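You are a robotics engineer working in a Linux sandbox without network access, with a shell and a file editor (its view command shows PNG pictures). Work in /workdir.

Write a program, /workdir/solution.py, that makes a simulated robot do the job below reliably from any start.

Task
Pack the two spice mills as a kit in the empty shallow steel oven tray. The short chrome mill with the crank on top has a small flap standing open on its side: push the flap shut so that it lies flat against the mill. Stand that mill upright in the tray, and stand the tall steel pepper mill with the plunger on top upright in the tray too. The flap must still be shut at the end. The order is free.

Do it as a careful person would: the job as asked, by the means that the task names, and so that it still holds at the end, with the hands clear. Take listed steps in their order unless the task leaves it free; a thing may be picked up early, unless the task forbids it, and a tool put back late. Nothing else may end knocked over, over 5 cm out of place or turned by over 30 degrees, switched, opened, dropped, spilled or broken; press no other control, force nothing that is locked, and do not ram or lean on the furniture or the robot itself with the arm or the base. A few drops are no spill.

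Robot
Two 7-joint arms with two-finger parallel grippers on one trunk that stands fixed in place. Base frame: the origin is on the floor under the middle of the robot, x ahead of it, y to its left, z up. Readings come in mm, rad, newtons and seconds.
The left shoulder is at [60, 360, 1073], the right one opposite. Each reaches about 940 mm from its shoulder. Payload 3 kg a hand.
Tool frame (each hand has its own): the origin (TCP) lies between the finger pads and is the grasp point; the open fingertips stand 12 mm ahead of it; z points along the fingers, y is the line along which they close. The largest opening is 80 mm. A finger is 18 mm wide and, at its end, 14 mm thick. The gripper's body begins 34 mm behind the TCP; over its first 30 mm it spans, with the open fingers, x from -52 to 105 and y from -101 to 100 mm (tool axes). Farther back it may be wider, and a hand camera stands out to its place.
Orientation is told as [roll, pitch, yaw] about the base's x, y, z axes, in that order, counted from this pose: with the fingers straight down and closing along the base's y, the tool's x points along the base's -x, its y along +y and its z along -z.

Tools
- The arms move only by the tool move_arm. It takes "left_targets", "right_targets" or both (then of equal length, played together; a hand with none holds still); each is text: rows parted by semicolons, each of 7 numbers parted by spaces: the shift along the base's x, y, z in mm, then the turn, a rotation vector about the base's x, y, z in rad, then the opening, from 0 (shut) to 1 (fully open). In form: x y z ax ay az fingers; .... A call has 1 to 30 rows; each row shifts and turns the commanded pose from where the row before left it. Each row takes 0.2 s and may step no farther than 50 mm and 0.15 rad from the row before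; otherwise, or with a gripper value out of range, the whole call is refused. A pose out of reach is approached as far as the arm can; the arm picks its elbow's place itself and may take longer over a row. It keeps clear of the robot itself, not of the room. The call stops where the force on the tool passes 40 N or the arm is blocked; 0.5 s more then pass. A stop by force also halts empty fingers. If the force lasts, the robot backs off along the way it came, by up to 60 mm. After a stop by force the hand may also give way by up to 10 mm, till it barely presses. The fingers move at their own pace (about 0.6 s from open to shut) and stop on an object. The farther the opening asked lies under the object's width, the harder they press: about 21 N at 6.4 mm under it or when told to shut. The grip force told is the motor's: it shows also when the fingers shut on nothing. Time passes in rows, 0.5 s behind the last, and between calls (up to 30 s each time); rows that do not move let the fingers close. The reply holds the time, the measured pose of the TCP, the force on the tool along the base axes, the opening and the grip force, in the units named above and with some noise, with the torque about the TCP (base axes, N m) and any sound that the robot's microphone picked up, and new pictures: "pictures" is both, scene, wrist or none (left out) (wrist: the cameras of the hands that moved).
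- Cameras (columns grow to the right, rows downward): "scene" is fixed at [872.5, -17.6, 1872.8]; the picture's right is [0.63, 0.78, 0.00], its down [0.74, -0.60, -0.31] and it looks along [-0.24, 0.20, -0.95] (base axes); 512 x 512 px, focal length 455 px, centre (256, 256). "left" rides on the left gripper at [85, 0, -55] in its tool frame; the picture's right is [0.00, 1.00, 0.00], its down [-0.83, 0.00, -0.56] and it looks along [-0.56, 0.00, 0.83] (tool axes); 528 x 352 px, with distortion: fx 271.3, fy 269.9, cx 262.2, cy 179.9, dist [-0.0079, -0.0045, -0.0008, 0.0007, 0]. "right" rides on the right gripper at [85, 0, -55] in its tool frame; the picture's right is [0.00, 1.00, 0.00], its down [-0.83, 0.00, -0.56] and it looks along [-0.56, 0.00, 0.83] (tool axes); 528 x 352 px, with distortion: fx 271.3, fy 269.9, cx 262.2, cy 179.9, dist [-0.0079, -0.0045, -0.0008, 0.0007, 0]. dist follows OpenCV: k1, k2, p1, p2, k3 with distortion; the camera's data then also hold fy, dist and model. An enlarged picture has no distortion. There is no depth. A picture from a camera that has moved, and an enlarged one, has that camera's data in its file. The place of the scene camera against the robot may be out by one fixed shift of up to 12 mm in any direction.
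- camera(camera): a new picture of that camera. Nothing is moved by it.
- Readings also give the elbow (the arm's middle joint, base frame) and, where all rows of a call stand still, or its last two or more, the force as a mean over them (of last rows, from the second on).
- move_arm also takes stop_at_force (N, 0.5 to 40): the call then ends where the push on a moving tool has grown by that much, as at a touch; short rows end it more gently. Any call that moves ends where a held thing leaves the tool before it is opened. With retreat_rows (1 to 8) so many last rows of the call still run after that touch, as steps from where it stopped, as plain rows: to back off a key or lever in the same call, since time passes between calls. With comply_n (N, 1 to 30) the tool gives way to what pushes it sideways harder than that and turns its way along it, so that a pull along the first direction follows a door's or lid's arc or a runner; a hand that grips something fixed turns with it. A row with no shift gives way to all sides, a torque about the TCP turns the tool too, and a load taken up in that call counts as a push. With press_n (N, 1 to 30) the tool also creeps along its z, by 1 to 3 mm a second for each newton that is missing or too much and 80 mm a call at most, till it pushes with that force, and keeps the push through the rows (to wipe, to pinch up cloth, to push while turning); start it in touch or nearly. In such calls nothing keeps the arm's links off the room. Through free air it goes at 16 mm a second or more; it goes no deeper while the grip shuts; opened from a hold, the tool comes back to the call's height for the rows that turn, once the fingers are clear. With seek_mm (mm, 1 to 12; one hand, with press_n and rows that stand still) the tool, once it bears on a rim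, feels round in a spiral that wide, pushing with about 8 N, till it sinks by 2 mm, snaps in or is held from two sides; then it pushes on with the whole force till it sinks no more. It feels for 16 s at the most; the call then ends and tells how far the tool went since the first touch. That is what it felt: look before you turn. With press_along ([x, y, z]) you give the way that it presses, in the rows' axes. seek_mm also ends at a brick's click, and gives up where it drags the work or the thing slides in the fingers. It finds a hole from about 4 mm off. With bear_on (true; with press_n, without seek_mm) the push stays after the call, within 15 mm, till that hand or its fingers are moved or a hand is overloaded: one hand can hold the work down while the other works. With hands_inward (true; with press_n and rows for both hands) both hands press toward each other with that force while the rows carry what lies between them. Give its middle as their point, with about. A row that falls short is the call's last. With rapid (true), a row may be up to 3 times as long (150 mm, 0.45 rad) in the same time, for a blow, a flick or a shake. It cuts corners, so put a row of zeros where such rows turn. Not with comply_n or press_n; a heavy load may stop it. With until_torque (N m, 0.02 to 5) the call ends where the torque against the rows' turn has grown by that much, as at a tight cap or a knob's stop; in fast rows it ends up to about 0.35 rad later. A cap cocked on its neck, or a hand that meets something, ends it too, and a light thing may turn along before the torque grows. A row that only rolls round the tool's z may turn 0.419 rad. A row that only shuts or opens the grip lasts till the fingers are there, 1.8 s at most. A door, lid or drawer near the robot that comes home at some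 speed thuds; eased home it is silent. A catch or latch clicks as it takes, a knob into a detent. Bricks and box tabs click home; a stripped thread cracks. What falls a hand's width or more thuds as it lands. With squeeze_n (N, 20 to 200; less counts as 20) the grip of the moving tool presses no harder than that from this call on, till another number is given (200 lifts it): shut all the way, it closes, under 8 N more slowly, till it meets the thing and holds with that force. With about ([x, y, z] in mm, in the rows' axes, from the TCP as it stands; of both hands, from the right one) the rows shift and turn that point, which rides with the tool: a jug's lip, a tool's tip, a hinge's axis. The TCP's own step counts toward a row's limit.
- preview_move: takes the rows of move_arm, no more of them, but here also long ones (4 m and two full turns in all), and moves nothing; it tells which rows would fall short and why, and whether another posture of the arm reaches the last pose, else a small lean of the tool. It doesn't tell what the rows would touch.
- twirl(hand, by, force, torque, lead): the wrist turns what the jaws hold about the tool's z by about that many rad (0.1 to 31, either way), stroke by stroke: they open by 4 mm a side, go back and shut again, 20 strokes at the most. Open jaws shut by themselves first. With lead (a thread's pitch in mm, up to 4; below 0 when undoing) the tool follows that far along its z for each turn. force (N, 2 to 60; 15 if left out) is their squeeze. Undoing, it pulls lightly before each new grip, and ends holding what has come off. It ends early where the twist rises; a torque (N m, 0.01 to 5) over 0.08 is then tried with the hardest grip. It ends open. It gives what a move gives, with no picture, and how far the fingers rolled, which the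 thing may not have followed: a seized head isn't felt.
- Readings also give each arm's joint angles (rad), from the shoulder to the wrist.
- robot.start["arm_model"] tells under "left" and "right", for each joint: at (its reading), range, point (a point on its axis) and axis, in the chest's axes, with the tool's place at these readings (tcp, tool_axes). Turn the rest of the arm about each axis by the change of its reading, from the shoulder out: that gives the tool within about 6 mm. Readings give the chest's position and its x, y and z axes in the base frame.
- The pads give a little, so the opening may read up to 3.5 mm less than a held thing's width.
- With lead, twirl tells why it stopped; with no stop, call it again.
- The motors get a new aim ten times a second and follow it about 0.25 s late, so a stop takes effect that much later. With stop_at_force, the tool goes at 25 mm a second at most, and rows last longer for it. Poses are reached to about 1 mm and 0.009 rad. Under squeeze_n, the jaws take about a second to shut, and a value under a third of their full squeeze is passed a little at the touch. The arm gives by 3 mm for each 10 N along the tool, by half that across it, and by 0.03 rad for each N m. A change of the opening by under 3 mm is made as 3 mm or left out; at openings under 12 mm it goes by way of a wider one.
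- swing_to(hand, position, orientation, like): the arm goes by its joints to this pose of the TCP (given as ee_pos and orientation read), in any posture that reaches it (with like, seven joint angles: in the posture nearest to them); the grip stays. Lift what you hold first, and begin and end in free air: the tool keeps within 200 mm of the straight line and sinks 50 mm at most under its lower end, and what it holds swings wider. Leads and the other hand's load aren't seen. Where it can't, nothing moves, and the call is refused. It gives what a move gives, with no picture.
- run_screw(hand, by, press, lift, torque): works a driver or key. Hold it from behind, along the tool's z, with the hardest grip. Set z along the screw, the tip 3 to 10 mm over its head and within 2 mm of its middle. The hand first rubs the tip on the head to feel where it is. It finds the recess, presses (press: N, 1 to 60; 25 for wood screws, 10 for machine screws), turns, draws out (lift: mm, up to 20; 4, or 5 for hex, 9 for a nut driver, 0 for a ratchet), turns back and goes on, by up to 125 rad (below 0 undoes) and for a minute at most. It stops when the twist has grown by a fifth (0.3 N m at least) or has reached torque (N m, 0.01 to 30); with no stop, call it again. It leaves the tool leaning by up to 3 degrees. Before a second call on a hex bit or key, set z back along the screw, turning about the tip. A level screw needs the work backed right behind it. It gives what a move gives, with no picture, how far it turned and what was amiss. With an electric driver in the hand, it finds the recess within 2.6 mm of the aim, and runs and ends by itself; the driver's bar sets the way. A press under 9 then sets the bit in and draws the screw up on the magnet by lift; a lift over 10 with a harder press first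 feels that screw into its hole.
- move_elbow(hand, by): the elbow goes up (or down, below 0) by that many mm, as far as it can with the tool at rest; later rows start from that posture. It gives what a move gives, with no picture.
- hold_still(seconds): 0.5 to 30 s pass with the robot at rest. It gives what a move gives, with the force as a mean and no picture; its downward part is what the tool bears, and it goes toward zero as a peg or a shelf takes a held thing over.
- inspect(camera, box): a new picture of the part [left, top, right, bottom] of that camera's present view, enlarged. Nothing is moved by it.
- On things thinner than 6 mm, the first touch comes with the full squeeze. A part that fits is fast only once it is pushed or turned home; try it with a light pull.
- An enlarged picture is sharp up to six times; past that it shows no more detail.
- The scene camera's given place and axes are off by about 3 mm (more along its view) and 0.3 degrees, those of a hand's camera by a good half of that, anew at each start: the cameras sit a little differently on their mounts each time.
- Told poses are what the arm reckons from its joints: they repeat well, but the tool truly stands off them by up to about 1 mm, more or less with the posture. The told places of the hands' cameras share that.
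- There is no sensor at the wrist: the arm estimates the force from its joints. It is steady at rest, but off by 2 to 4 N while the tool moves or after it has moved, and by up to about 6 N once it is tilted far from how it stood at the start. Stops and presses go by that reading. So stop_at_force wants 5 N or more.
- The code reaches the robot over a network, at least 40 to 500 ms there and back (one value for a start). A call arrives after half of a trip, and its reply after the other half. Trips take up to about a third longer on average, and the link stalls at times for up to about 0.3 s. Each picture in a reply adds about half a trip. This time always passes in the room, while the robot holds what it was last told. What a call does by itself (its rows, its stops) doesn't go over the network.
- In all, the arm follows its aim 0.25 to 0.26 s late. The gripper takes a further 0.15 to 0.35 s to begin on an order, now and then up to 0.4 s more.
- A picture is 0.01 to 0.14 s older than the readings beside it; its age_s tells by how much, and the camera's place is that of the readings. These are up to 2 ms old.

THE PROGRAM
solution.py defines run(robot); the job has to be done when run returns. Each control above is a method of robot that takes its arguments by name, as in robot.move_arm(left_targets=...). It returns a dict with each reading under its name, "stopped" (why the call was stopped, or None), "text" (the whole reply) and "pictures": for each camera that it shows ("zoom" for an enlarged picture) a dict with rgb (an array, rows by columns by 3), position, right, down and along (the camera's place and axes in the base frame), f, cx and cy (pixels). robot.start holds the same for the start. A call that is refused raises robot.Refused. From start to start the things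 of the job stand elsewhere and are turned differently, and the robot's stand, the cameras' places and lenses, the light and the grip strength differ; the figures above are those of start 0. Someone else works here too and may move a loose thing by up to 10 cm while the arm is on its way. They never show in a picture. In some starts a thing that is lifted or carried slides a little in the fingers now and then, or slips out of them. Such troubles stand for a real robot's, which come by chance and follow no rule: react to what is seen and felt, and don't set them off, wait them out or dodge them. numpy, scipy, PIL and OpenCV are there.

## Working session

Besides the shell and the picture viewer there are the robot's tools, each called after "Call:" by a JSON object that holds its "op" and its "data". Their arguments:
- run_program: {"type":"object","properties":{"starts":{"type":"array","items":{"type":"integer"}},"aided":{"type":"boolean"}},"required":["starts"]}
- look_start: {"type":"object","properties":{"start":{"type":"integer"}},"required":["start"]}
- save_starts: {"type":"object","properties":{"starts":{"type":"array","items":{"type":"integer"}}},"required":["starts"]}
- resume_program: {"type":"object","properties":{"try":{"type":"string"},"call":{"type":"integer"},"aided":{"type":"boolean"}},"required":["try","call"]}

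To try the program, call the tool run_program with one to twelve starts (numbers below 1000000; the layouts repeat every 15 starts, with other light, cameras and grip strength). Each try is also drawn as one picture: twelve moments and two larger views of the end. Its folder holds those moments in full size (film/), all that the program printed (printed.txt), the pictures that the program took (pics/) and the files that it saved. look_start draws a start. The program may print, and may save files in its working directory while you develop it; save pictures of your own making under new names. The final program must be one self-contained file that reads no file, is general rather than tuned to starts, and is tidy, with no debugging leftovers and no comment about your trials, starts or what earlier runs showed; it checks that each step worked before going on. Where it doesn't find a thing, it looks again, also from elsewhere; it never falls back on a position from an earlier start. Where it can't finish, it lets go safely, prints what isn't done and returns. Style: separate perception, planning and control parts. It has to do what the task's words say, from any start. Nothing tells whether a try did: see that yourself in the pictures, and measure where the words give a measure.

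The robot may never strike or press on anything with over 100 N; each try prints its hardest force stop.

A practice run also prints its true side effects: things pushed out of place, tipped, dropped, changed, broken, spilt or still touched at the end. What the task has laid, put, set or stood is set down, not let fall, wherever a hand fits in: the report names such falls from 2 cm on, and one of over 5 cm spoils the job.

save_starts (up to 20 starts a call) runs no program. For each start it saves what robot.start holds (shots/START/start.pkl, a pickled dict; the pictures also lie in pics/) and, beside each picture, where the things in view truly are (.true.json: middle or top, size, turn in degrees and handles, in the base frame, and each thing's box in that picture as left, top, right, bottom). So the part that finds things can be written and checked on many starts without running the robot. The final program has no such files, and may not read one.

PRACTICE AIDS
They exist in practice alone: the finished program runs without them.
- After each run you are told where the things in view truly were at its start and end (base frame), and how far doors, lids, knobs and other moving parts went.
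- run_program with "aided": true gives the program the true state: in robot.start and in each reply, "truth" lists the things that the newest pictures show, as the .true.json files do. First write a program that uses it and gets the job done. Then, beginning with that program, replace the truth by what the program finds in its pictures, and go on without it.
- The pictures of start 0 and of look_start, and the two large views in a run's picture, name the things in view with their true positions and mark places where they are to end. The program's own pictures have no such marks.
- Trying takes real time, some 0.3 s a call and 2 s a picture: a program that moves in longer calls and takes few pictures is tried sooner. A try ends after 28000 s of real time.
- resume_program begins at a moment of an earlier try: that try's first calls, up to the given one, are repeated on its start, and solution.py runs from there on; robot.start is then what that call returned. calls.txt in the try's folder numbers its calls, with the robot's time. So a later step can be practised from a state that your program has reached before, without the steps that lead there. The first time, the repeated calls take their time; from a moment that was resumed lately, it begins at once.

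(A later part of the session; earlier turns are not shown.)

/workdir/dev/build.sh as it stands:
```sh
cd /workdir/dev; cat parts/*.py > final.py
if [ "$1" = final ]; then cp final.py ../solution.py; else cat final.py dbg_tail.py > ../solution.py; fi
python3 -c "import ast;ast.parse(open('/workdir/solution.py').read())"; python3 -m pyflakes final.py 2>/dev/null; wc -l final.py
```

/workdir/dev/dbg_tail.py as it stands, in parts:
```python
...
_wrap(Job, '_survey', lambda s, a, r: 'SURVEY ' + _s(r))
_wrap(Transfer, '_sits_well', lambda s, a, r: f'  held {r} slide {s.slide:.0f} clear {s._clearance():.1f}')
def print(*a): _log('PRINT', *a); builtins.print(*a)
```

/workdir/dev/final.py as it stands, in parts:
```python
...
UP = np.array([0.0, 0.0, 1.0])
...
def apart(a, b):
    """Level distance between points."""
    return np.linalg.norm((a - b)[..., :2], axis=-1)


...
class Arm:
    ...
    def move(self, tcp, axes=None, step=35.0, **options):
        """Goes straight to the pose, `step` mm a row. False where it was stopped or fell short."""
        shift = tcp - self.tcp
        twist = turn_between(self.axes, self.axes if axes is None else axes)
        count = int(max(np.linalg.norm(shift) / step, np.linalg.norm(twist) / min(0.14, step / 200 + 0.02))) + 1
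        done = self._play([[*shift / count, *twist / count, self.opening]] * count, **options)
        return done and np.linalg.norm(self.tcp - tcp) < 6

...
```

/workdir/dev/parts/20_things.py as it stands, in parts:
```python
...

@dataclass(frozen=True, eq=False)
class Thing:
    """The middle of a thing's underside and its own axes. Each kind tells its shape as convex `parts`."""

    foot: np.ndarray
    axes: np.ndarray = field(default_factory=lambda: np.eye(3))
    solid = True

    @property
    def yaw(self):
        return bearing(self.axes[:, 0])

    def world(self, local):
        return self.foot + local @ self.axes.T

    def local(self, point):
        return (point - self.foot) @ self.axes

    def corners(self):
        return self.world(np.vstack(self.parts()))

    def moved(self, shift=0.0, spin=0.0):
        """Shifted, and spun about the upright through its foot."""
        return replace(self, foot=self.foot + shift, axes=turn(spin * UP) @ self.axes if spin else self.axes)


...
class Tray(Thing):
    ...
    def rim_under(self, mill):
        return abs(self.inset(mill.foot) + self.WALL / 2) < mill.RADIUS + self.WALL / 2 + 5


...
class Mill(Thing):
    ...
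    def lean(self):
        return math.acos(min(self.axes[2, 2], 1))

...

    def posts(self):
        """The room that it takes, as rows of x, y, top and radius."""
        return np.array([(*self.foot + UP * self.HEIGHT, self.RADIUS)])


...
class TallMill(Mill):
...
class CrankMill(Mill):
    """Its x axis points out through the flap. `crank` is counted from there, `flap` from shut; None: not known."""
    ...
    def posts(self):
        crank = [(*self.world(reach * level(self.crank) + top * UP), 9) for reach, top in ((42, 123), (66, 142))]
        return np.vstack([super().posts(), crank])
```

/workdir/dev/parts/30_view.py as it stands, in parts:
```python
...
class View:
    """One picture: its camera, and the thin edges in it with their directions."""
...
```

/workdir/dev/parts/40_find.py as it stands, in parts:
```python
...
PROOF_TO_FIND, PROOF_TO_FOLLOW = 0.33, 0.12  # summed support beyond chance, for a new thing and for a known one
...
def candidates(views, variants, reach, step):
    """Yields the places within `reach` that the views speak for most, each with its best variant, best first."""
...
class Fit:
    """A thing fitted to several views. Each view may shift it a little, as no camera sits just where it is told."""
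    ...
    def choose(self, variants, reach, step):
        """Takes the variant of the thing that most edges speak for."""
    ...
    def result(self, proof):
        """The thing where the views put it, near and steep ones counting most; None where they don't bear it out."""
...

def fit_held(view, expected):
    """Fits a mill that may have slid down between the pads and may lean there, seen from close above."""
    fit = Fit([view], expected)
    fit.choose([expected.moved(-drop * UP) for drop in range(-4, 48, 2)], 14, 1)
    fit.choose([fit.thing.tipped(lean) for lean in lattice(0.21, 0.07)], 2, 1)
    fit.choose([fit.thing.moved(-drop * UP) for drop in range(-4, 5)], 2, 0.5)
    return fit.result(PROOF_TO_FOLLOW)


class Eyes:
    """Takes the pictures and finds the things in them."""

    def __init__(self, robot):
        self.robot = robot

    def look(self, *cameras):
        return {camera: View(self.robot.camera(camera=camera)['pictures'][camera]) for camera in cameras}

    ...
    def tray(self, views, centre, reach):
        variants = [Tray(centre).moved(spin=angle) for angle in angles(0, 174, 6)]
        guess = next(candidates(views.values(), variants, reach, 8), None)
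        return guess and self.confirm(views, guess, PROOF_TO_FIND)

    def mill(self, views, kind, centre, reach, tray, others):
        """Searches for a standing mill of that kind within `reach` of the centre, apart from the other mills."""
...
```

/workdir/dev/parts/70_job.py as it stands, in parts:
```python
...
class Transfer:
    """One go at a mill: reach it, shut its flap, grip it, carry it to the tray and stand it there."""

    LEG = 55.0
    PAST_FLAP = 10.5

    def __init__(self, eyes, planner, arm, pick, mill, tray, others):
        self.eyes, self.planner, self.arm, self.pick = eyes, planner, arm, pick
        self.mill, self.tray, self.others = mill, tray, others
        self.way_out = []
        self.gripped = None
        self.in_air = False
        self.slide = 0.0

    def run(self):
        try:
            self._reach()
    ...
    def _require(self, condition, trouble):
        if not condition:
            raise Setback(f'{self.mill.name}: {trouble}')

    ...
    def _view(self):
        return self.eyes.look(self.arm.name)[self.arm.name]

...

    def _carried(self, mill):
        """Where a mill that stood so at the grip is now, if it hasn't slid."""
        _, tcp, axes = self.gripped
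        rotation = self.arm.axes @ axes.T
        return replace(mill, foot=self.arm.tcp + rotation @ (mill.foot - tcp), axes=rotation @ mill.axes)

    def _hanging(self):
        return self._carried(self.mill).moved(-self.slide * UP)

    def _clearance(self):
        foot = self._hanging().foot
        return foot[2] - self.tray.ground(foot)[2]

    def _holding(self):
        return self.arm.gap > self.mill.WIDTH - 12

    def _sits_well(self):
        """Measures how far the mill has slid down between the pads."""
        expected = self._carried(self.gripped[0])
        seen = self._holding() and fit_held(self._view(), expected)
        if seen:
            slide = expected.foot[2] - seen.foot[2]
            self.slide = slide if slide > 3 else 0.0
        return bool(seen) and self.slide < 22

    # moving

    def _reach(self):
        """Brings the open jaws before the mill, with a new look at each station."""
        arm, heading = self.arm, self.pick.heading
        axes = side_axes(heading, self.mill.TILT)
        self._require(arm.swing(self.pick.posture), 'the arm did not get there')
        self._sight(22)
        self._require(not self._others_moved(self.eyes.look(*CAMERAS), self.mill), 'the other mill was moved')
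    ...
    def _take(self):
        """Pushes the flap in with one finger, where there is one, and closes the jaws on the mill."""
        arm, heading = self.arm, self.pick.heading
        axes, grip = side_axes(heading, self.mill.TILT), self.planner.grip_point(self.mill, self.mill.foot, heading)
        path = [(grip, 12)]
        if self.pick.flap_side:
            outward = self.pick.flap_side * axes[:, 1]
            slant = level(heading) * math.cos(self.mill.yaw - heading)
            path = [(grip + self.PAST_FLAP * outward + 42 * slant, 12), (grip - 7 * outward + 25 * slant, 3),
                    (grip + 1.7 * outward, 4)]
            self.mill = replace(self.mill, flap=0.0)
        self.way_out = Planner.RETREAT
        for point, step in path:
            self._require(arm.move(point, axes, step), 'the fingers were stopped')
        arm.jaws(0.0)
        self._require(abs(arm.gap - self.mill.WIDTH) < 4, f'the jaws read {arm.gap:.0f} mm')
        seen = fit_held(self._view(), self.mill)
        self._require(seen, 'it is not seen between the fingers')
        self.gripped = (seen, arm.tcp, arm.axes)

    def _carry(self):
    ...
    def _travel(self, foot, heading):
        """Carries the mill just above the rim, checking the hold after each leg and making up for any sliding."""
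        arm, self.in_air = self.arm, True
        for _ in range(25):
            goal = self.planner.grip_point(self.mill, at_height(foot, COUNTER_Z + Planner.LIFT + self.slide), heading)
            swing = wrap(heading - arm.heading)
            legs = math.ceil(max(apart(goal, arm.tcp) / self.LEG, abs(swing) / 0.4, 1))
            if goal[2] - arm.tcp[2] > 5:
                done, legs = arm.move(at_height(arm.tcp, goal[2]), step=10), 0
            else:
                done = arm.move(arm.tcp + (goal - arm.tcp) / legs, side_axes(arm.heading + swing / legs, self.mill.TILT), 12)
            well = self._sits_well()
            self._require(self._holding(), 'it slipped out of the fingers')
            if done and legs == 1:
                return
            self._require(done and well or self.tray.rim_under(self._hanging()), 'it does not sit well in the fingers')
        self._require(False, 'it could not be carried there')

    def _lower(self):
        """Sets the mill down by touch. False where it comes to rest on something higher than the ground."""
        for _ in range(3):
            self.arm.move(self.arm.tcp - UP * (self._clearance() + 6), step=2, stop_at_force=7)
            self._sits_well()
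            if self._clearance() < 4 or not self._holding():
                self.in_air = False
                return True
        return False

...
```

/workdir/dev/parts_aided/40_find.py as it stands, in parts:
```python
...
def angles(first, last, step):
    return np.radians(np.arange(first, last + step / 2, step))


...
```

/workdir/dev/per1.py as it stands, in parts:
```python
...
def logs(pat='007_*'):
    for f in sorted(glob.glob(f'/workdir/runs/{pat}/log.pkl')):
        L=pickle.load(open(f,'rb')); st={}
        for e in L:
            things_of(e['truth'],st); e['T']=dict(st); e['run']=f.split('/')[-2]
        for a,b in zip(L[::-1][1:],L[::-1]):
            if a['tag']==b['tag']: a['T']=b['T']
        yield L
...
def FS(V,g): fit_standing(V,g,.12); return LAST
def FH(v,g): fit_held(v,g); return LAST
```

```bash
cd /workdir/dev; python3 - <<'E'
def sub(f,a,b):
    s=open(f).read(); assert s.count(a)==1,(f,a,s.count(a)); open(f,'w').write(s.replace(a,b))
s=open('parts/20_things.py').read()
a=s.index('    @property\n    def lean(self):'); b=s.index('    def posts(self):\n        """The room')
s=s[:a]+s[b:]
s+='''

@dataclass(frozen=True, eq=False)
class Head(Thing):
    """The parts of a held mill that stand out above the fingers."""

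    mill: Mill | None = None

    def parts(self):
        return [part for part in self.mill.parts() if part[:, 2].min() > self.mill.GRIP]
'''
open('parts/20_things.py','w').write(s)
s=open('parts/40_find.py').read()
a=s.index('def fit_held('); b=s.index('class Eyes:')
s=s[:a]+'''def sinking(view, mill):
    """How far below its expected place a held mill is seen from close above, or None where it isn't seen."""
    fit = Fit([view], Head(mill.foot, mill.axes, mill))
    fit.choose([fit.thing.moved(-drop * UP) for drop in range(-4, 48, 2)], 14, 1)
    fit.choose([fit.thing.moved(-drop * UP) for drop in range(-2, 3)], 1, 0.5)
    head = fit.result(PROOF_TO_FOLLOW)
    return head and mill.foot[2] - head.foot[2]


'''+s[b:]
open('parts/40_find.py','w').write(s)

f='parts/70_job.py'
sub(f,'''        self.slide = 0.0

    def run''','''        self.slide = 0.0
        self.camera_error = 0.0

    def run''')
s=open(f).read()
a=s.index('    def _carried(self, mill):'); b=s.index('    def _clearance(self):')
s=s[:a]+'''    def _hanging(self):
        """Where the held mill is now."""
        tcp, axes = self.gripped
        rotation = self.arm.axes @ axes.T
        foot = self.arm.tcp + rotation @ (self.mill.foot - tcp) - self.slide * UP
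        return replace(self.mill, foot=foot, axes=rotation @ self.mill.axes)

'''+s[b:]
a=s.index('    def _sits_well(self):'); b=s.index('    # moving')
s=s[:a]+'''    def _measure_slide(self):
        """Looks how far the mill has slid down between the pads. False where it isn't seen there."""
        sunk = sinking(self._view(), self._hanging().moved(self.slide * UP)) if self._holding() else None
        if sunk is not None:
            self.slide = sunk - self.camera_error if sunk - self.camera_error > 3 else 0.0
        return sunk is not None

'''+s[b:]
open(f,'w').write(s)
sub(f,'''        seen = fit_held(self._view(), self.mill)
        self._require(seen, 'it is not seen between the fingers')
        self.gripped = (seen, arm.tcp, arm.axes)
''','''        sunk = sinking(self._view(), self.mill)
        self._require(sunk is not None, 'it is not seen between the fingers')
        self.gripped, self.camera_error = (arm.tcp, arm.axes), np.clip(sunk, -4, 4)
''')
sub(f,"well = self._sits_well()","well = self._measure_slide() and self.slide < self.MOST_SLIDE")
sub(f,"    PAST_FLAP = 10.5\n","    PAST_FLAP = 10.5\n    MOST_SLIDE = 18.0\n")
sub(f,'''        for _ in range(3):
            self.arm.move(self.arm.tcp - UP * (self._clearance() + 6), step=2, stop_at_force=7)
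            self._sits_well()
            if self._clearance() < 4 or not self._holding():
''','''        for force in (7, 9, 12):
            before = self.arm.tcp
            self.arm.move(before - UP * (self._clearance() + 6), step=2, stop_at_force=force)
            firm = self.arm.stopped and before[2] - self.arm.tcp[2] < 3
            seen = self._measure_slide()
            rests = firm and not self.tray.rim_under(self._hanging()) and (self._clearance() < 10 or not seen)
            if rests or self._clearance() < 4 or not self._holding():
''')
sub('dbg_tail.py',"'_sits_well'","'_measure_slide'")
sub('per1.py',"def FH(v,g): fit_held(v,g); return LAST","def FH(v,g): sinking(v,g); return LAST")
E
bash build.sh; cat > t4.py <<'E'
from per1 import *
R={0:[],1:[],2:[]}; t0=time.time()
for L in logs(sys.argv[1]):
    for tag in ('rest','end'):
        E=[e for e in L if e['tag']==tag and 'zoom' not in e]
        if not E: continue
        V=[View(e['pic']) for e in E]; T=E[-1]['T']; sc=E[0]['pic']; ctr=sc['position']+sc['along']*(900-sc['position'][2])/sc['along'][2]
        for i,var,reach,step in ((0,[CrankMill(ctr)],590,4),(1,[TallMill(ctr)],590,4),(2,[Tray(ctr).moved(spin=a) for a in angles(0,174,6)],390,8)):
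            C=[c for _,c in zip(range(6),candidates(V,var,reach,step))]; d=[apart(c.foot,T[i].foot) for c in C]
            k=int(np.argmin(d)); ok=d[k]<20
            R[i].append((k if ok else 9,d[k]))
            if not ok or k: print(E[0]['run'],tag,i,[c.foot[:2].round() for c in C],T[i].foot)
for i in R:
    a=np.array(R[i]); print(i,len(a),'rank',np.bincount(a[:,0].astype(int)),'err',np.percentile(a[:,1],[50,100]))
print(time.time()-t0)
E
python3 t4.py '007_*'
```

```text
1035 final.py
007_start100079 rest 0 [array([ 750., -213.]), array([678., 307.]), array([ 958., -325.]), array([ 10., 279.]), array([  22., -181.]), array([ 986., -373.])] [683. 301. 900.]
007_start100079 end 0 [array([658., -93.]), array([670.,  35.]), array([978., 563.]), array([ 954., -321.]), array([ 990., -373.]), array([ 430., -113.])] [674.  32. 904.]
007_start1500 rest 0 [array([ 796., -215.]), array([  4., 281.]), array([660., 389.]), array([1012., -335.]), array([ -12., -287.]), array([ -12., -323.])] [665. 385. 900.]
007_start200181 rest 0 [array([ 797., -161.]), array([773., 419.]), array([1001., -273.]), array([1041., -321.]), array([ 453., -217.]), array([ 101., -205.])] [771. 415. 900.]
007_start2701 rest 0 [array([ 704., -269.]), array([ 724., -305.]), array([560., 191.]), array([ -4., 291.]), array([ 904., -373.]), array([  -4., -293.])] [555. 191. 900.]
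007_start300296 rest 0 [array([683., 311.]), array([239., 779.]), array([919., 371.]), array([-45., -93.]), array([811., -85.]), array([-81., -49.])] [242. 776. 900.]
007_start300296 end 0 [array([451., 371.]), array([411., 503.]), array([-101.,  -61.]), array([923., 375.]), array([ -77., -109.]), array([-161.,  143.])] [409. 501. 904.]
007_start4413 rest 0 [array([ 698., -261.]), array([722., 323.]), array([ 902., -369.]), array([1022.,  675.]), array([862., -13.]), array([ 354., -209.])] [723. 321. 900.]
007_start4413 end 0 [array([562., -41.]), array([ 898., -369.]), array([590.,  87.]), array([1026.,  695.]), array([862., -13.]), array([1022.,  659.])] [589.  86. 904.]
007_start7746 rest 0 [array([ 797., -156.]), array([769., 420.]), array([1009., -288.]), array([  89., -228.]), array([  65., -192.]), array([1073.,   64.])] [771. 415. 900.]
007_start8857 rest 0 [array([ 699., -211.]), array([663., 377.]), array([ 907., -319.]), array([ 935., -375.]), array([  7., 285.]), array([ 355., -191.])] [662. 376. 900.]
007_start8857 end 0 [array([567., -91.]), array([579.,  57.]), array([ 907., -319.]), array([  -9., -295.]), array([ -37., -259.]), array([ -5., 289.])] [577.  53. 904.]
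0 23 rank [11  9  3] err [5.01 7.78]
1 23 rank [23] err [3.74 9.56]
2 23 rank [23] err [3.7  9.58]
149.9004385471344
```

Call:
{"op": "run_program", "data": {"starts": [20,21,22,23,24,25,26,27,28,29,31,32]}}

```text
start 20: the program ran to its end; ended at 192 s after 142 calls; force stops 0; side effects: none; picture: runs/009_start20/film.png
truly, at the start (base frame, mm): mill hatch middle [703.0, 411.0, 972.0], turned to 40.0 degrees (shut 0.0, open 40.0); chrome crank mill middle [673.0, 388.0, 957.0], turned 127.0 degrees; oven tray middle [749.0, 36.0, 909.0], turned 79.0 degrees; steel pepper mill middle [800.0, -260.0, 944.0], turned -90.0 degrees; pepper mill plunger middle [800.0, -260.0, 1092.0], slid to -0.0 (shut 0.0, open 16.0); pepper mill barrel middle [800.0, -260.0, 1026.0], turned -90.0 degrees; mill crank middle [708.0, 387.0, 1023.0], turned to -0.0 degrees (shut 0.0, open 360.0); steel vanilla cup middle [965.0, -18.0, 953.0], turned -90.0 degrees
truly, at the end (base frame, mm): mill hatch middle [774.0, 108.0, 982.0], turned to 0.0 degrees (shut 0.0, open 40.0); chrome crank mill middle [758.0, 90.0, 961.0], turned 139.0 degrees; oven tray middle [749.0, 36.0, 909.0], turned 80.0 degrees; steel pepper mill middle [742.0, -28.0, 948.0], turned -75.0 degrees
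truly, parts that move: mill hatch turns from 0 (shut) to 40 (open) degrees: 40 at the start, -0 to 40 on the way, 0 at the end; pepper mill plunger slides from 0 (shut) to 16 (open) mm: -0 at the start, -0 to -0 on the way, -0 at the end; mill crank turns from 0 (shut) to 360 (open) degrees: -0 at the start, -0 to -0 on the way, -0 at the end; dial turns from 0 (shut) to 355 (open) degrees: 0 at the start, 0 to 0 on the way, 0 at the end
Done: both mills stand in the tray, the flap is shut.

start 21: the program ran to its end; ended at 193 s after 138 calls; force stops 0; side effects: none; picture: runs/009_start21/film.png
truly, at the start (base frame, mm): mill hatch middle [801.0, 438.0, 972.0], turned to 40.0 degrees (shut 0.0, open 40.0); chrome crank mill middle [771.0, 415.0, 957.0], turned 127.0 degrees; oven tray middle [727.0, 145.0, 909.0], turned 100.0 degrees; steel pepper mill middle [800.0, -160.0, 944.0], turned -90.0 degrees; pepper mill plunger middle [800.0, -160.0, 1092.0], slid to -0.0 (shut 0.0, open 16.0); pepper mill barrel middle [800.0, -160.0, 1026.0], turned -90.0 degrees
truly, at the end (base frame, mm): mill hatch middle [732.0, 221.0, 982.0], turned to 0.0 degrees (shut 0.0, open 40.0); chrome crank mill middle [715.0, 204.0, 961.0], turned 133.0 degrees; oven tray middle [727.0, 145.0, 909.0], turned 100.0 degrees; steel pepper mill middle [707.0, 82.0, 948.0], turned -75.0 degrees
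truly, parts that move: mill hatch turns from 0 (shut) to 40 (open) degrees: 40 at the start, -0 to 40 on the way, 0 at the end; pepper mill plunger slides from 0 (shut) to 16 (open) mm: -0 at the start, -0 to -0 on the way, -0 at the end; mill crank turns from 0 (shut) to 360 (open) degrees: -0 at the start, -0 to -0 on the way, -0 at the end; dial turns from 0 (shut) to 355 (open) degrees: 0 at the start, 0 to 0 on the way, 0 at the end
Done: both mills stand in the tray, the flap is shut.

start 22: the program ran to its end; ended at 156 s after 139 calls; force stops 0; side effects: none; picture: runs/009_start22/film.png
truly, at the start (base frame, mm): mill hatch middle [641.0, 345.0, 972.0], turned to 40.0 degrees (shut 0.0, open 40.0); chrome crank mill middle [662.0, 376.0, 957.0], turned -34.0 degrees; oven tray middle [573.0, -13.0, 909.0], turned 88.0 degrees; steel pepper mill middle [700.0, -210.0, 944.0], turned -90.0 degrees; pepper mill plunger middle [700.0, -210.0, 1092.0], slid to -0.0 (shut 0.0, open 16.0); pepper mill barrel middle [700.0, -210.0, 1026.0], turned -90.0 degrees; mill crank middle [629.0, 366.0, 1023.0], turned to -0.0 degrees (shut 0.0, open 360.0); steel vanilla cup middle [865.0, 32.0, 953.0], turned -90.0 degrees; spice grater middle [827.0, 375.0, 947.0], turned -93.0 degrees
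truly, at the end (base frame, mm): mill hatch middle [550.0, 35.0, 982.0], turned to 0.0 degrees (shut 0.0, open 40.0); chrome crank mill middle [571.0, 47.0, 961.0], turned -62.0 degrees; oven tray middle [573.0, -13.0, 909.0], turned 88.0 degrees; steel pepper mill middle [567.0, -81.0, 948.0], turned -90.0 degrees
truly, parts that move: mill hatch turns from 0 (shut) to 40 (open) degrees: 40 at the start, -0 to 40 on the way, 0 at the end; pepper mill plunger slides from 0 (shut) to 16 (open) mm: -0 at the start, -0 to -0 on the way, -0 at the end; mill crank turns from 0 (shut) to 360 (open) degrees: -0 at the start, -0 to -0 on the way, -0 at the end; dial turns from 0 (shut) to 355 (open) degrees: 0 at the start, 0 to 0 on the way, 0 at the end
Done: both mills stand in the tray, the flap is shut.

start 23: the program ran to its end; ended at 174 s after 131 calls; force stops 0; side effects: none; picture: runs/009_start23/film.png
truly, at the start (base frame, mm): mill hatch middle [782.0, 252.0, 972.0], turned to 40.0 degrees (shut 0.0, open 40.0); chrome crank mill middle [755.0, 226.0, 957.0], turned 134.0 degrees; oven tray middle [674.0, 35.0, 909.0], turned -164.0 degrees; steel pepper mill middle [750.0, -260.0, 944.0], turned -90.0 degrees; pepper mill plunger middle [750.0, -260.0, 1092.0], slid to -0.0 (shut 0.0, open 16.0); pepper mill barrel middle [750.0, -260.0, 1026.0], turned -90.0 degrees; mill crank middle [790.0, 229.0, 1023.0], turned to -0.0 degrees (shut 0.0, open 360.0); steel vanilla cup middle [915.0, -18.0, 953.0], turned -90.0 degrees
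truly, at the end (base frame, mm): mill hatch middle [742.0, 95.0, 982.0], turned to 0.0 degrees (shut 0.0, open 40.0); chrome crank mill middle [726.0, 77.0, 961.0], turned 138.0 degrees; oven tray middle [674.0, 35.0, 909.0], turned -164.0 degrees; steel pepper mill middle [617.0, 19.0, 948.0], turned -90.0 degrees
truly, parts that move: mill hatch turns from 0 (shut) to 40 (open) degrees: 40 at the start, -0 to 40 on the way, 0 at the end; pepper mill plunger slides from 0 (shut) to 16 (open) mm: -0 at the start, -0 to -0 on the way, -0 at the end; mill crank turns from 0 (shut) to 360 (open) degrees: -0 at the start, -0 to -0 on the way, 0 at the end; dial turns from 0 (shut) to 355 (open) degrees: 0 at the start, 0 to 0 on the way, 0 at the end
Done: both mills stand in the tray, the flap is shut.

start 24: the program ran to its end; ended at 177 s after 133 calls; force stops 0; side effects: none; picture: runs/009_start24/film.png
truly, at the start (base frame, mm): mill hatch middle [593.0, 225.0, 972.0], turned to 40.0 degrees (shut 0.0, open 40.0); chrome crank mill middle [571.0, 255.0, 957.0], turned 37.0 degrees; oven tray middle [655.0, -2.0, 909.0], turned -81.0 degrees; steel pepper mill middle [750.0, -210.0, 944.0], turned -90.0 degrees; pepper mill plunger middle [750.0, -210.0, 1092.0], slid to -0.0 (shut 0.0, open 16.0); pepper mill barrel middle [750.0, -210.0, 1026.0], turned -90.0 degrees; mill crank middle [570.0, 220.0, 1023.0], turned to -0.0 degrees (shut 0.0, open 360.0); spice grater middle [877.0, 375.0, 947.0], turned -93.0 degrees
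truly, at the end (base frame, mm): mill hatch middle [663.0, 38.0, 982.0], turned to 0.0 degrees (shut 0.0, open 40.0); chrome crank mill middle [651.0, 59.0, 961.0], turned 30.0 degrees; oven tray middle [655.0, -2.0, 909.0], turned -81.0 degrees; steel pepper mill middle [671.0, -65.0, 948.0], turned -60.0 degrees
truly, parts that move: mill hatch turns from 0 (shut) to 40 (open) degrees: 40 at the start, -0 to 40 on the way, 0 at the end; pepper mill plunger slides from 0 (shut) to 16 (open) mm: -0 at the start, -0 to -0 on the way, -0 at the end; mill crank turns from 0 (shut) to 360 (open) degrees: -0 at the start, -0 to -0 on the way, 0 at the end; dial turns from 0 (shut) to 355 (open) degrees: 0 at the start, 0 to 0 on the way, 0 at the end; top baking cabinet drawer slides from 0 (shut) to 475 (open) mm: 0 at the start, 0 to 0 on the way, 0 at the end
Done: both mills stand in the tray, the flap is shut.

start 25: the program ran to its end; ended at 198 s after 134 calls; force stops 0; side effects: none; picture: runs/009_start25/film.png
truly, at the start (base frame, mm): mill hatch middle [588.0, 405.0, 972.0], turned to 40.0 degrees (shut 0.0, open 40.0); chrome crank mill middle [565.0, 375.0, 957.0], turned 142.0 degrees; oven tray middle [642.0, 18.0, 909.0], turned -79.0 degrees; steel pepper mill middle [700.0, -210.0, 944.0], turned -90.0 degrees; mill crank middle [599.0, 383.0, 1023.0], turned to -0.0 degrees (shut 0.0, open 360.0); pepper mill plunger middle [700.0, -210.0, 1092.0], slid to -0.0 (shut 0.0, open 16.0); pepper mill barrel middle [700.0, -210.0, 1026.0], turned -90.0 degrees; steel vanilla cup middle [865.0, 32.0, 953.0], turned -90.0 degrees; cinnamon stick middle [853.0, 187.0, 942.0], turned -148.0 degrees; spice grater middle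 [827.0, 375.0, 947.0], turned -93.0 degrees
truly, at the end (base frame, mm): mill hatch middle [639.0, 96.0, 982.0], turned to 0.0 degrees (shut 0.0, open 40.0); chrome crank mill middle [623.0, 78.0, 961.0], turned 137.0 degrees; oven tray middle [642.0, 18.0, 909.0], turned -79.0 degrees; steel pepper mill middle [646.0, -42.0, 948.0], turned -75.0 degrees
truly, parts that move: mill hatch turns from 0 (shut) to 40 (open) degrees: 40 at the start, -0 to 40 on the way, 0 at the end; mill crank turns from 0 (shut) to 360 (open) degrees: -0 at the start, -0 to -0 on the way, -0 at the end; pepper mill plunger slides from 0 (shut) to 16 (open) mm: -0 at the start, -0 to -0 on the way, -0 at the end; dial turns from 0 (shut) to 355 (open) degrees: 0 at the start, 0 to 0 on the way, 0 at the end
Done: both mills stand in the tray, the flap is shut.

start 26: the program ran to its end; ended at 209 s after 138 calls; force stops 0; side effects: none; picture: runs/009_start26/film.png
truly, at the start (base frame, mm): mill hatch middle [229.0, 741.0, 972.0], turned to 40.0 degrees (shut 0.0, open 40.0); chrome crank mill middle [242.0, 776.0, 957.0], turned -20.0 degrees; oven tray middle [420.0, 430.0, 909.0], turned 119.0 degrees; steel pepper mill middle [679.0, 311.0, 944.0], turned -45.0 degrees; pepper mill plunger middle [679.0, 311.0, 1092.0], slid to -0.0 (shut 0.0, open 16.0); pepper mill barrel middle [679.0, 311.0, 1026.0], turned -45.0 degrees; mill crank middle [212.0, 758.0, 1023.0], turned to -0.0 degrees (shut 0.0, open 360.0); cinnamon stick middle [506.0, 700.0, 942.0], turned -103.0 degrees; steel vanilla cup middle [624.0, 599.0, 953.0], turned -45.0 degrees; spice grater middle [354.0, 815.0, 947.0], turned -48.0 degrees
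truly, at the end (base frame, mm): mill hatch middle [401.0, 481.0, 982.0], turned to 0.0 degrees (shut 0.0, open 40.0); chrome crank mill middle [417.0, 498.0, 961.0], turned -44.0 degrees; oven tray middle [420.0, 430.0, 909.0], turned 119.0 degrees; steel pepper mill middle [453.0, 374.0, 948.0], turned -45.0 degrees
truly, parts that move: mill hatch turns from 0 (shut) to 40 (open) degrees: 40 at the start, -0 to 40 on the way, 0 at the end; pepper mill plunger slides from 0 (shut) to 16 (open) mm: -0 at the start, -0 to -0 on the way, -0 at the end; mill crank turns from 0 (shut) to 360 (open) degrees: -0 at the start, -0 to -0 on the way, 0 at the end; top utensil cabinet drawer slides from 0 (shut) to 475 (open) mm: 0 at the start, 0 to 0 on the way, 0 at the end; dial turns from 0 (shut) to 355 (open) degrees: 0 at the start, 0 to 0 on the way, 0 at the end
Done: both mills stand in the tray, the flap is shut.

start 27: the program ran to its end; ended at 157 s after 131 calls; force stops 0; side effects: none; picture: runs/009_start27/film.png
truly, at the start (base frame, mm): mill hatch middle [536.0, 366.0, 972.0], turned to 40.0 degrees (shut 0.0, open 40.0); chrome crank mill middle [551.0, 332.0, 957.0], turned -156.0 degrees; oven tray middle [620.0, -2.0, 909.0], turned 170.0 degrees; steel pepper mill middle [700.0, -210.0, 944.0], turned -90.0 degrees; mill crank middle [560.0, 366.0, 1023.0], turned to -0.0 degrees (shut 0.0, open 360.0); pepper mill plunger middle [700.0, -210.0, 1092.0], slid to -0.0 (shut 0.0, open 16.0); pepper mill barrel middle [700.0, -210.0, 1026.0], turned -90.0 degrees; spice grater middle [826.0, 375.0, 947.0], turned -93.0 degrees; steel vanilla cup middle [865.0, 32.0, 953.0], turned -90.0 degrees
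truly, at the end (base frame, mm): mill hatch middle [563.0, 57.0, 982.0], turned to 0.0 degrees (shut 0.0, open 40.0); chrome crank mill middle [563.0, 33.0, 961.0], turned 180.0 degrees; oven tray middle [620.0, -2.0, 909.0], turned 170.0 degrees; steel pepper mill middle [676.0, -44.0, 948.0], turned -60.0 degrees
truly, parts that move: mill hatch turns from 0 (shut) to 40 (open) degrees: 40 at the start, -0 to 40 on the way, 0 at the end; mill crank turns from 0 (shut) to 360 (open) degrees: -0 at the start, -0 to -0 on the way, 0 at the end; pepper mill plunger slides from 0 (shut) to 16 (open) mm: -0 at the start, -0 to -0 on the way, -0 at the end; dial turns from 0 (shut) to 355 (open) degrees: 0 at the start, 0 to 0 on the way, 0 at the end
Done: both mills stand in the tray, the flap is shut.

start 28: the program ran to its end; ended at 164 s after 136 calls; force stops 0; side effects: none; picture: runs/009_start28/film.png
truly, at the start (base frame, mm): mill hatch middle [780.0, 329.0, 972.0], turned to 40.0 degrees (shut 0.0, open 40.0); chrome crank mill middle [742.0, 330.0, 957.0], turned 89.0 degrees; oven tray middle [685.0, -35.0, 909.0], turned -112.0 degrees; steel pepper mill middle [750.0, -260.0, 944.0], turned -90.0 degrees; pepper mill plunger middle [750.0, -260.0, 1092.0], slid to -0.0 (shut 0.0, open 16.0); pepper mill barrel middle [750.0, -260.0, 1026.0], turned -90.0 degrees; mill crank middle [769.0, 308.0, 1023.0], turned to -0.0 degrees (shut 0.0, open 360.0); steel vanilla cup middle [915.0, -18.0, 953.0], turned -90.0 degrees; spice grater middle [877.0, 325.0, 947.0], turned -93.0 degrees; cinnamon stick middle [903.0, 137.0, 942.0], turned -148.0 degrees
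truly, at the end (base frame, mm): mill hatch middle [725.0, 6.0, 982.0], turned to 0.0 degrees (shut 0.0, open 40.0); chrome crank mill middle [704.0, 19.0, 961.0], turned 57.0 degrees; oven tray middle [685.0, -35.0, 909.0], turned -112.0 degrees; steel pepper mill middle [663.0, -95.0, 948.0], turned -75.0 degrees
truly, parts that move: mill hatch turns from 0 (shut) to 40 (open) degrees: 40 at the start, -0 to 40 on the way, 0 at the end; pepper mill plunger slides from 0 (shut) to 16 (open) mm: -0 at the start, -0 to -0 on the way, -0 at the end; mill crank turns from 0 (shut) to 360 (open) degrees: -0 at the start, -0 to -0 on the way, -0 at the end; dial turns from 0 (shut) to 355 (open) degrees: 0 at the start, 0 to 0 on the way, 0 at the end
Done: both mills stand in the tray, the flap is shut.

start 29: the program ran to its end; ended at 222 s after 128 calls; force stops 0; side effects: none; picture: runs/009_start29/film.png
truly, at the start (base frame, mm): mill hatch middle [653.0, 323.0, 972.0], turned to 40.0 degrees (shut 0.0, open 40.0); chrome crank mill middle [683.0, 301.0, 957.0], turned -126.0 degrees; oven tray middle [668.0, -31.0, 909.0], turned 86.0 degrees; steel pepper mill middle [750.0, -210.0, 944.0], turned -90.0 degrees; mill crank middle [674.0, 335.0, 1023.0], turned to -0.0 degrees (shut 0.0, open 360.0); pepper mill plunger middle [750.0, -210.0, 1092.0], slid to -0.0 (shut 0.0, open 16.0); pepper mill barrel middle [750.0, -210.0, 1026.0], turned -90.0 degrees
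truly, at the end (base frame, mm): mill hatch middle [660.0, 41.0, 982.0], turned to 0.0 degrees (shut 0.0, open 40.0); chrome crank mill middle [676.0, 23.0, 961.0], turned -138.0 degrees; oven tray middle [668.0, -31.0, 909.0], turned 86.0 degrees; steel pepper mill middle [641.0, -99.0, 948.0], turned -74.0 degrees
truly, parts that move: mill hatch turns from 0 (shut) to 40 (open) degrees: 40 at the start, -0 to 40 on the way, 0 at the end; mill crank turns from 0 (shut) to 360 (open) degrees: -0 at the start, -0 to -0 on the way, 0 at the end; pepper mill plunger slides from 0 (shut) to 16 (open) mm: -0 at the start, -0 to -0 on the way, -0 at the end; dial turns from 0 (shut) to 355 (open) degrees: 0 at the start, 0 to 0 on the way, 0 at the end
Done: both mills stand in the tray, the flap is shut.

start 31: the program ran to its end; ended at 171 s after 126 calls; force stops 0; side effects: none; picture: runs/009_start31/film.png
truly, at the start (base frame, mm): mill hatch middle [561.0, 154.0, 972.0], turned to 40.0 degrees (shut 0.0, open 40.0); chrome crank mill middle [555.0, 191.0, 957.0], turned 9.0 degrees; oven tray middle [626.0, -3.0, 909.0], turned 168.0 degrees; steel pepper mill middle [700.0, -260.0, 944.0], turned -90.0 degrees; mill crank middle [538.0, 161.0, 1023.0], turned to -0.0 degrees (shut 0.0, open 360.0); pepper mill plunger middle [700.0, -260.0, 1092.0], slid to -0.0 (shut 0.0, open 16.0); pepper mill barrel middle [700.0, -260.0, 1026.0], turned -90.0 degrees; steel vanilla cup middle [865.0, -18.0, 953.0], turned -90.0 degrees
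truly, at the end (base frame, mm): mill hatch middle [577.0, 15.0, 982.0], turned to 0.0 degrees (shut 0.0, open 40.0); chrome crank mill middle [577.0, 39.0, 961.0], turned 0.0 degrees; oven tray middle [626.0, -3.0, 909.0], turned 168.0 degrees; steel pepper mill middle [700.0, 11.0, 948.0], turned -105.0 degrees
truly, parts that move: mill hatch turns from 0 (shut) to 40 (open) degrees: 40 at the start, -0 to 40 on the way, 0 at the end; mill crank turns from 0 (shut) to 360 (open) degrees: -0 at the start, -0 to -0 on the way, -0 at the end; pepper mill plunger slides from 0 (shut) to 16 (open) mm: -0 at the start, -0 to -0 on the way, -0 at the end; dial turns from 0 (shut) to 355 (open) degrees: 0 at the start, 0 to 0 on the way, 0 at the end
Done: both mills stand in the tray, the flap is shut.

start 32: the program ran to its end; ended at 155 s after 137 calls; force stops 0; side effects: none; picture: runs/009_start32/film.png
truly, at the start (base frame, mm): mill hatch middle [522.0, 363.0, 972.0], turned to 40.0 degrees (shut 0.0, open 40.0); chrome crank mill middle [543.0, 332.0, 957.0], turned -146.0 degrees; oven tray middle [619.0, -23.0, 909.0], turned 178.0 degrees; steel pepper mill middle [700.0, -160.0, 944.0], turned -90.0 degrees; pepper mill plunger middle [700.0, -160.0, 1092.0], slid to -0.0 (shut 0.0, open 16.0); pepper mill barrel middle [700.0, -160.0, 1026.0], turned -90.0 degrees; mill crank middle [546.0, 367.0, 1023.0], turned to -0.0 degrees (shut 0.0, open 360.0); steel vanilla cup middle [865.0, 82.0, 953.0], turned -90.0 degrees
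truly, at the end (base frame, mm): mill hatch middle [561.0, -5.0, 982.0], turned to 0.0 degrees (shut 0.0, open 40.0); chrome crank mill middle [567.0, -29.0, 961.0], turned -167.0 degrees; oven tray middle [619.0, -23.0, 909.0], turned 178.0 degrees; steel pepper mill middle [686.0, -57.0, 948.0], turned -90.0 degrees
truly, parts that move: mill hatch turns from 0 (shut) to 40 (open) degrees: 40 at the start, -0 to 40 on the way, 0 at the end; pepper mill plunger slides from 0 (shut) to 16 (open) mm: -0 at the start, -0 to -0 on the way, -0 at the end; mill crank turns from 0 (shut) to 360 (open) degrees: -0 at the start, -0 to -0 on the way, -0 at the end; dial turns from 0 (shut) to 355 (open) degrees: 0 at the start, 0 to 0 on the way, 0 at the end; top baking cabinet drawer slides from 0 (shut) to 475 (open) mm: 0 at the start, 0 to 0 on the way, 0 at the end
Done: both mills stand in the tray, the flap is shut.
```

```bash
cd /workdir; cat > dev/summ.sh <<'E'
cd /workdir; for d in runs/$1*; do echo "${d#runs/} slides: $(grep held $d/dbg.txt | awk '$4>0||$2=="False"{printf "%s%s ",$4,($2=="False"?"?":"")}') | NO:$(grep -c 'NO ' $d/dbg.txt) sv:$(grep -c SURVEY $d/dbg.txt) stops:$(grep -c STOP $d/dbg.txt) jaws:$(grep 'jaws [0-6]' $d/dbg.txt | awk '{printf "%s ",$3}') sc:$(grep ^Pick $d/dbg.txt | awk '{printf "%s ",$5}' | tr -d sc) $(grep PRINT $d/dbg.txt | grep -v Done: | cut -c7-)"; done
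E
bash dev/summ.sh 009; grep -h "NO " runs/009*/dbg.txt | head -20
```

```text
009_start20 slides:  | NO:3 sv:3 stops:2 jaws:46.7 51.8  sc:0.21 0.13  
009_start21 slides:  | NO:0 sv:3 stops:2 jaws:46.9 51.5  sc:0.11 0.11  
009_start22 slides:  | NO:1 sv:3 stops:2 jaws:46.9 51.9  sc:0.18 0.12  
009_start23 slides:  | NO:0 sv:3 stops:2 jaws:47.0 51.9  sc:0.10 0.25  
009_start24 slides:  | NO:0 sv:3 stops:2 jaws:46.9 51.8  sc:0.33 0.09  
009_start25 slides:  | NO:1 sv:3 stops:2 jaws:46.9 51.7  sc:0.12 0.09  
009_start26 slides:  | NO:1 sv:3 stops:2 jaws:46.7 51.7  sc:0.08 0.33  
009_start27 slides:  | NO:1 sv:3 stops:2 jaws:46.7 52.1  sc:0.04 -0.69  
009_start28 slides:  | NO:2 sv:3 stops:2 jaws:46.9 51.9  sc:0.07 0.25  
009_start29 slides:  | NO:1 sv:3 stops:2 jaws:46.8 51.8  sc:0.22 0.17  
009_start31 slides:  | NO:1 sv:3 stops:2 jaws:47.2 51.8  sc:0.19 -0.74  
009_start32 slides:  | NO:0 sv:3 stops:2 jaws:47.0 51.8  sc:0.01 -0.07  
    fit [26.] NO CrankMill[ -0.2 282.4 900. ] y-139 c-38 f0 
    fit [19. 24.] NO CrankMill[1011.8 -373.6  900. ] y-63 c-38 f70 
    fit [25.] NO CrankMill[ -0.2 286.4 900. ] y96 c98 f60 
    fit [53.  9.  3.] NO CrankMill[-67.  43. 900.] y-91 c-38 f5 
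    fit [58. 21. 34.] NO Tray[637.5  15.7 900. ] y100 
    fit [52. 20. 36.] NO Tray[418.7 425.9 900. ] y119 
    fit [50. 32.] NO Tray[615.3  -8.  900. ] y170 
    fit [43. 16. 46.] NO Tray[679.2 -43.3 900. ] y68 
    fit [24. 14. 16.] NO CrankMill[ 963.6 -367.5  900. ] y-160 c-38 f45 
    fit [23. 20.] NO CrankMill[ 955.4 -331.6  900. ] y-58 c-38 f40 
    fit [38. 52.] NO Tray[628.3   1.3 900. ] y168 
```

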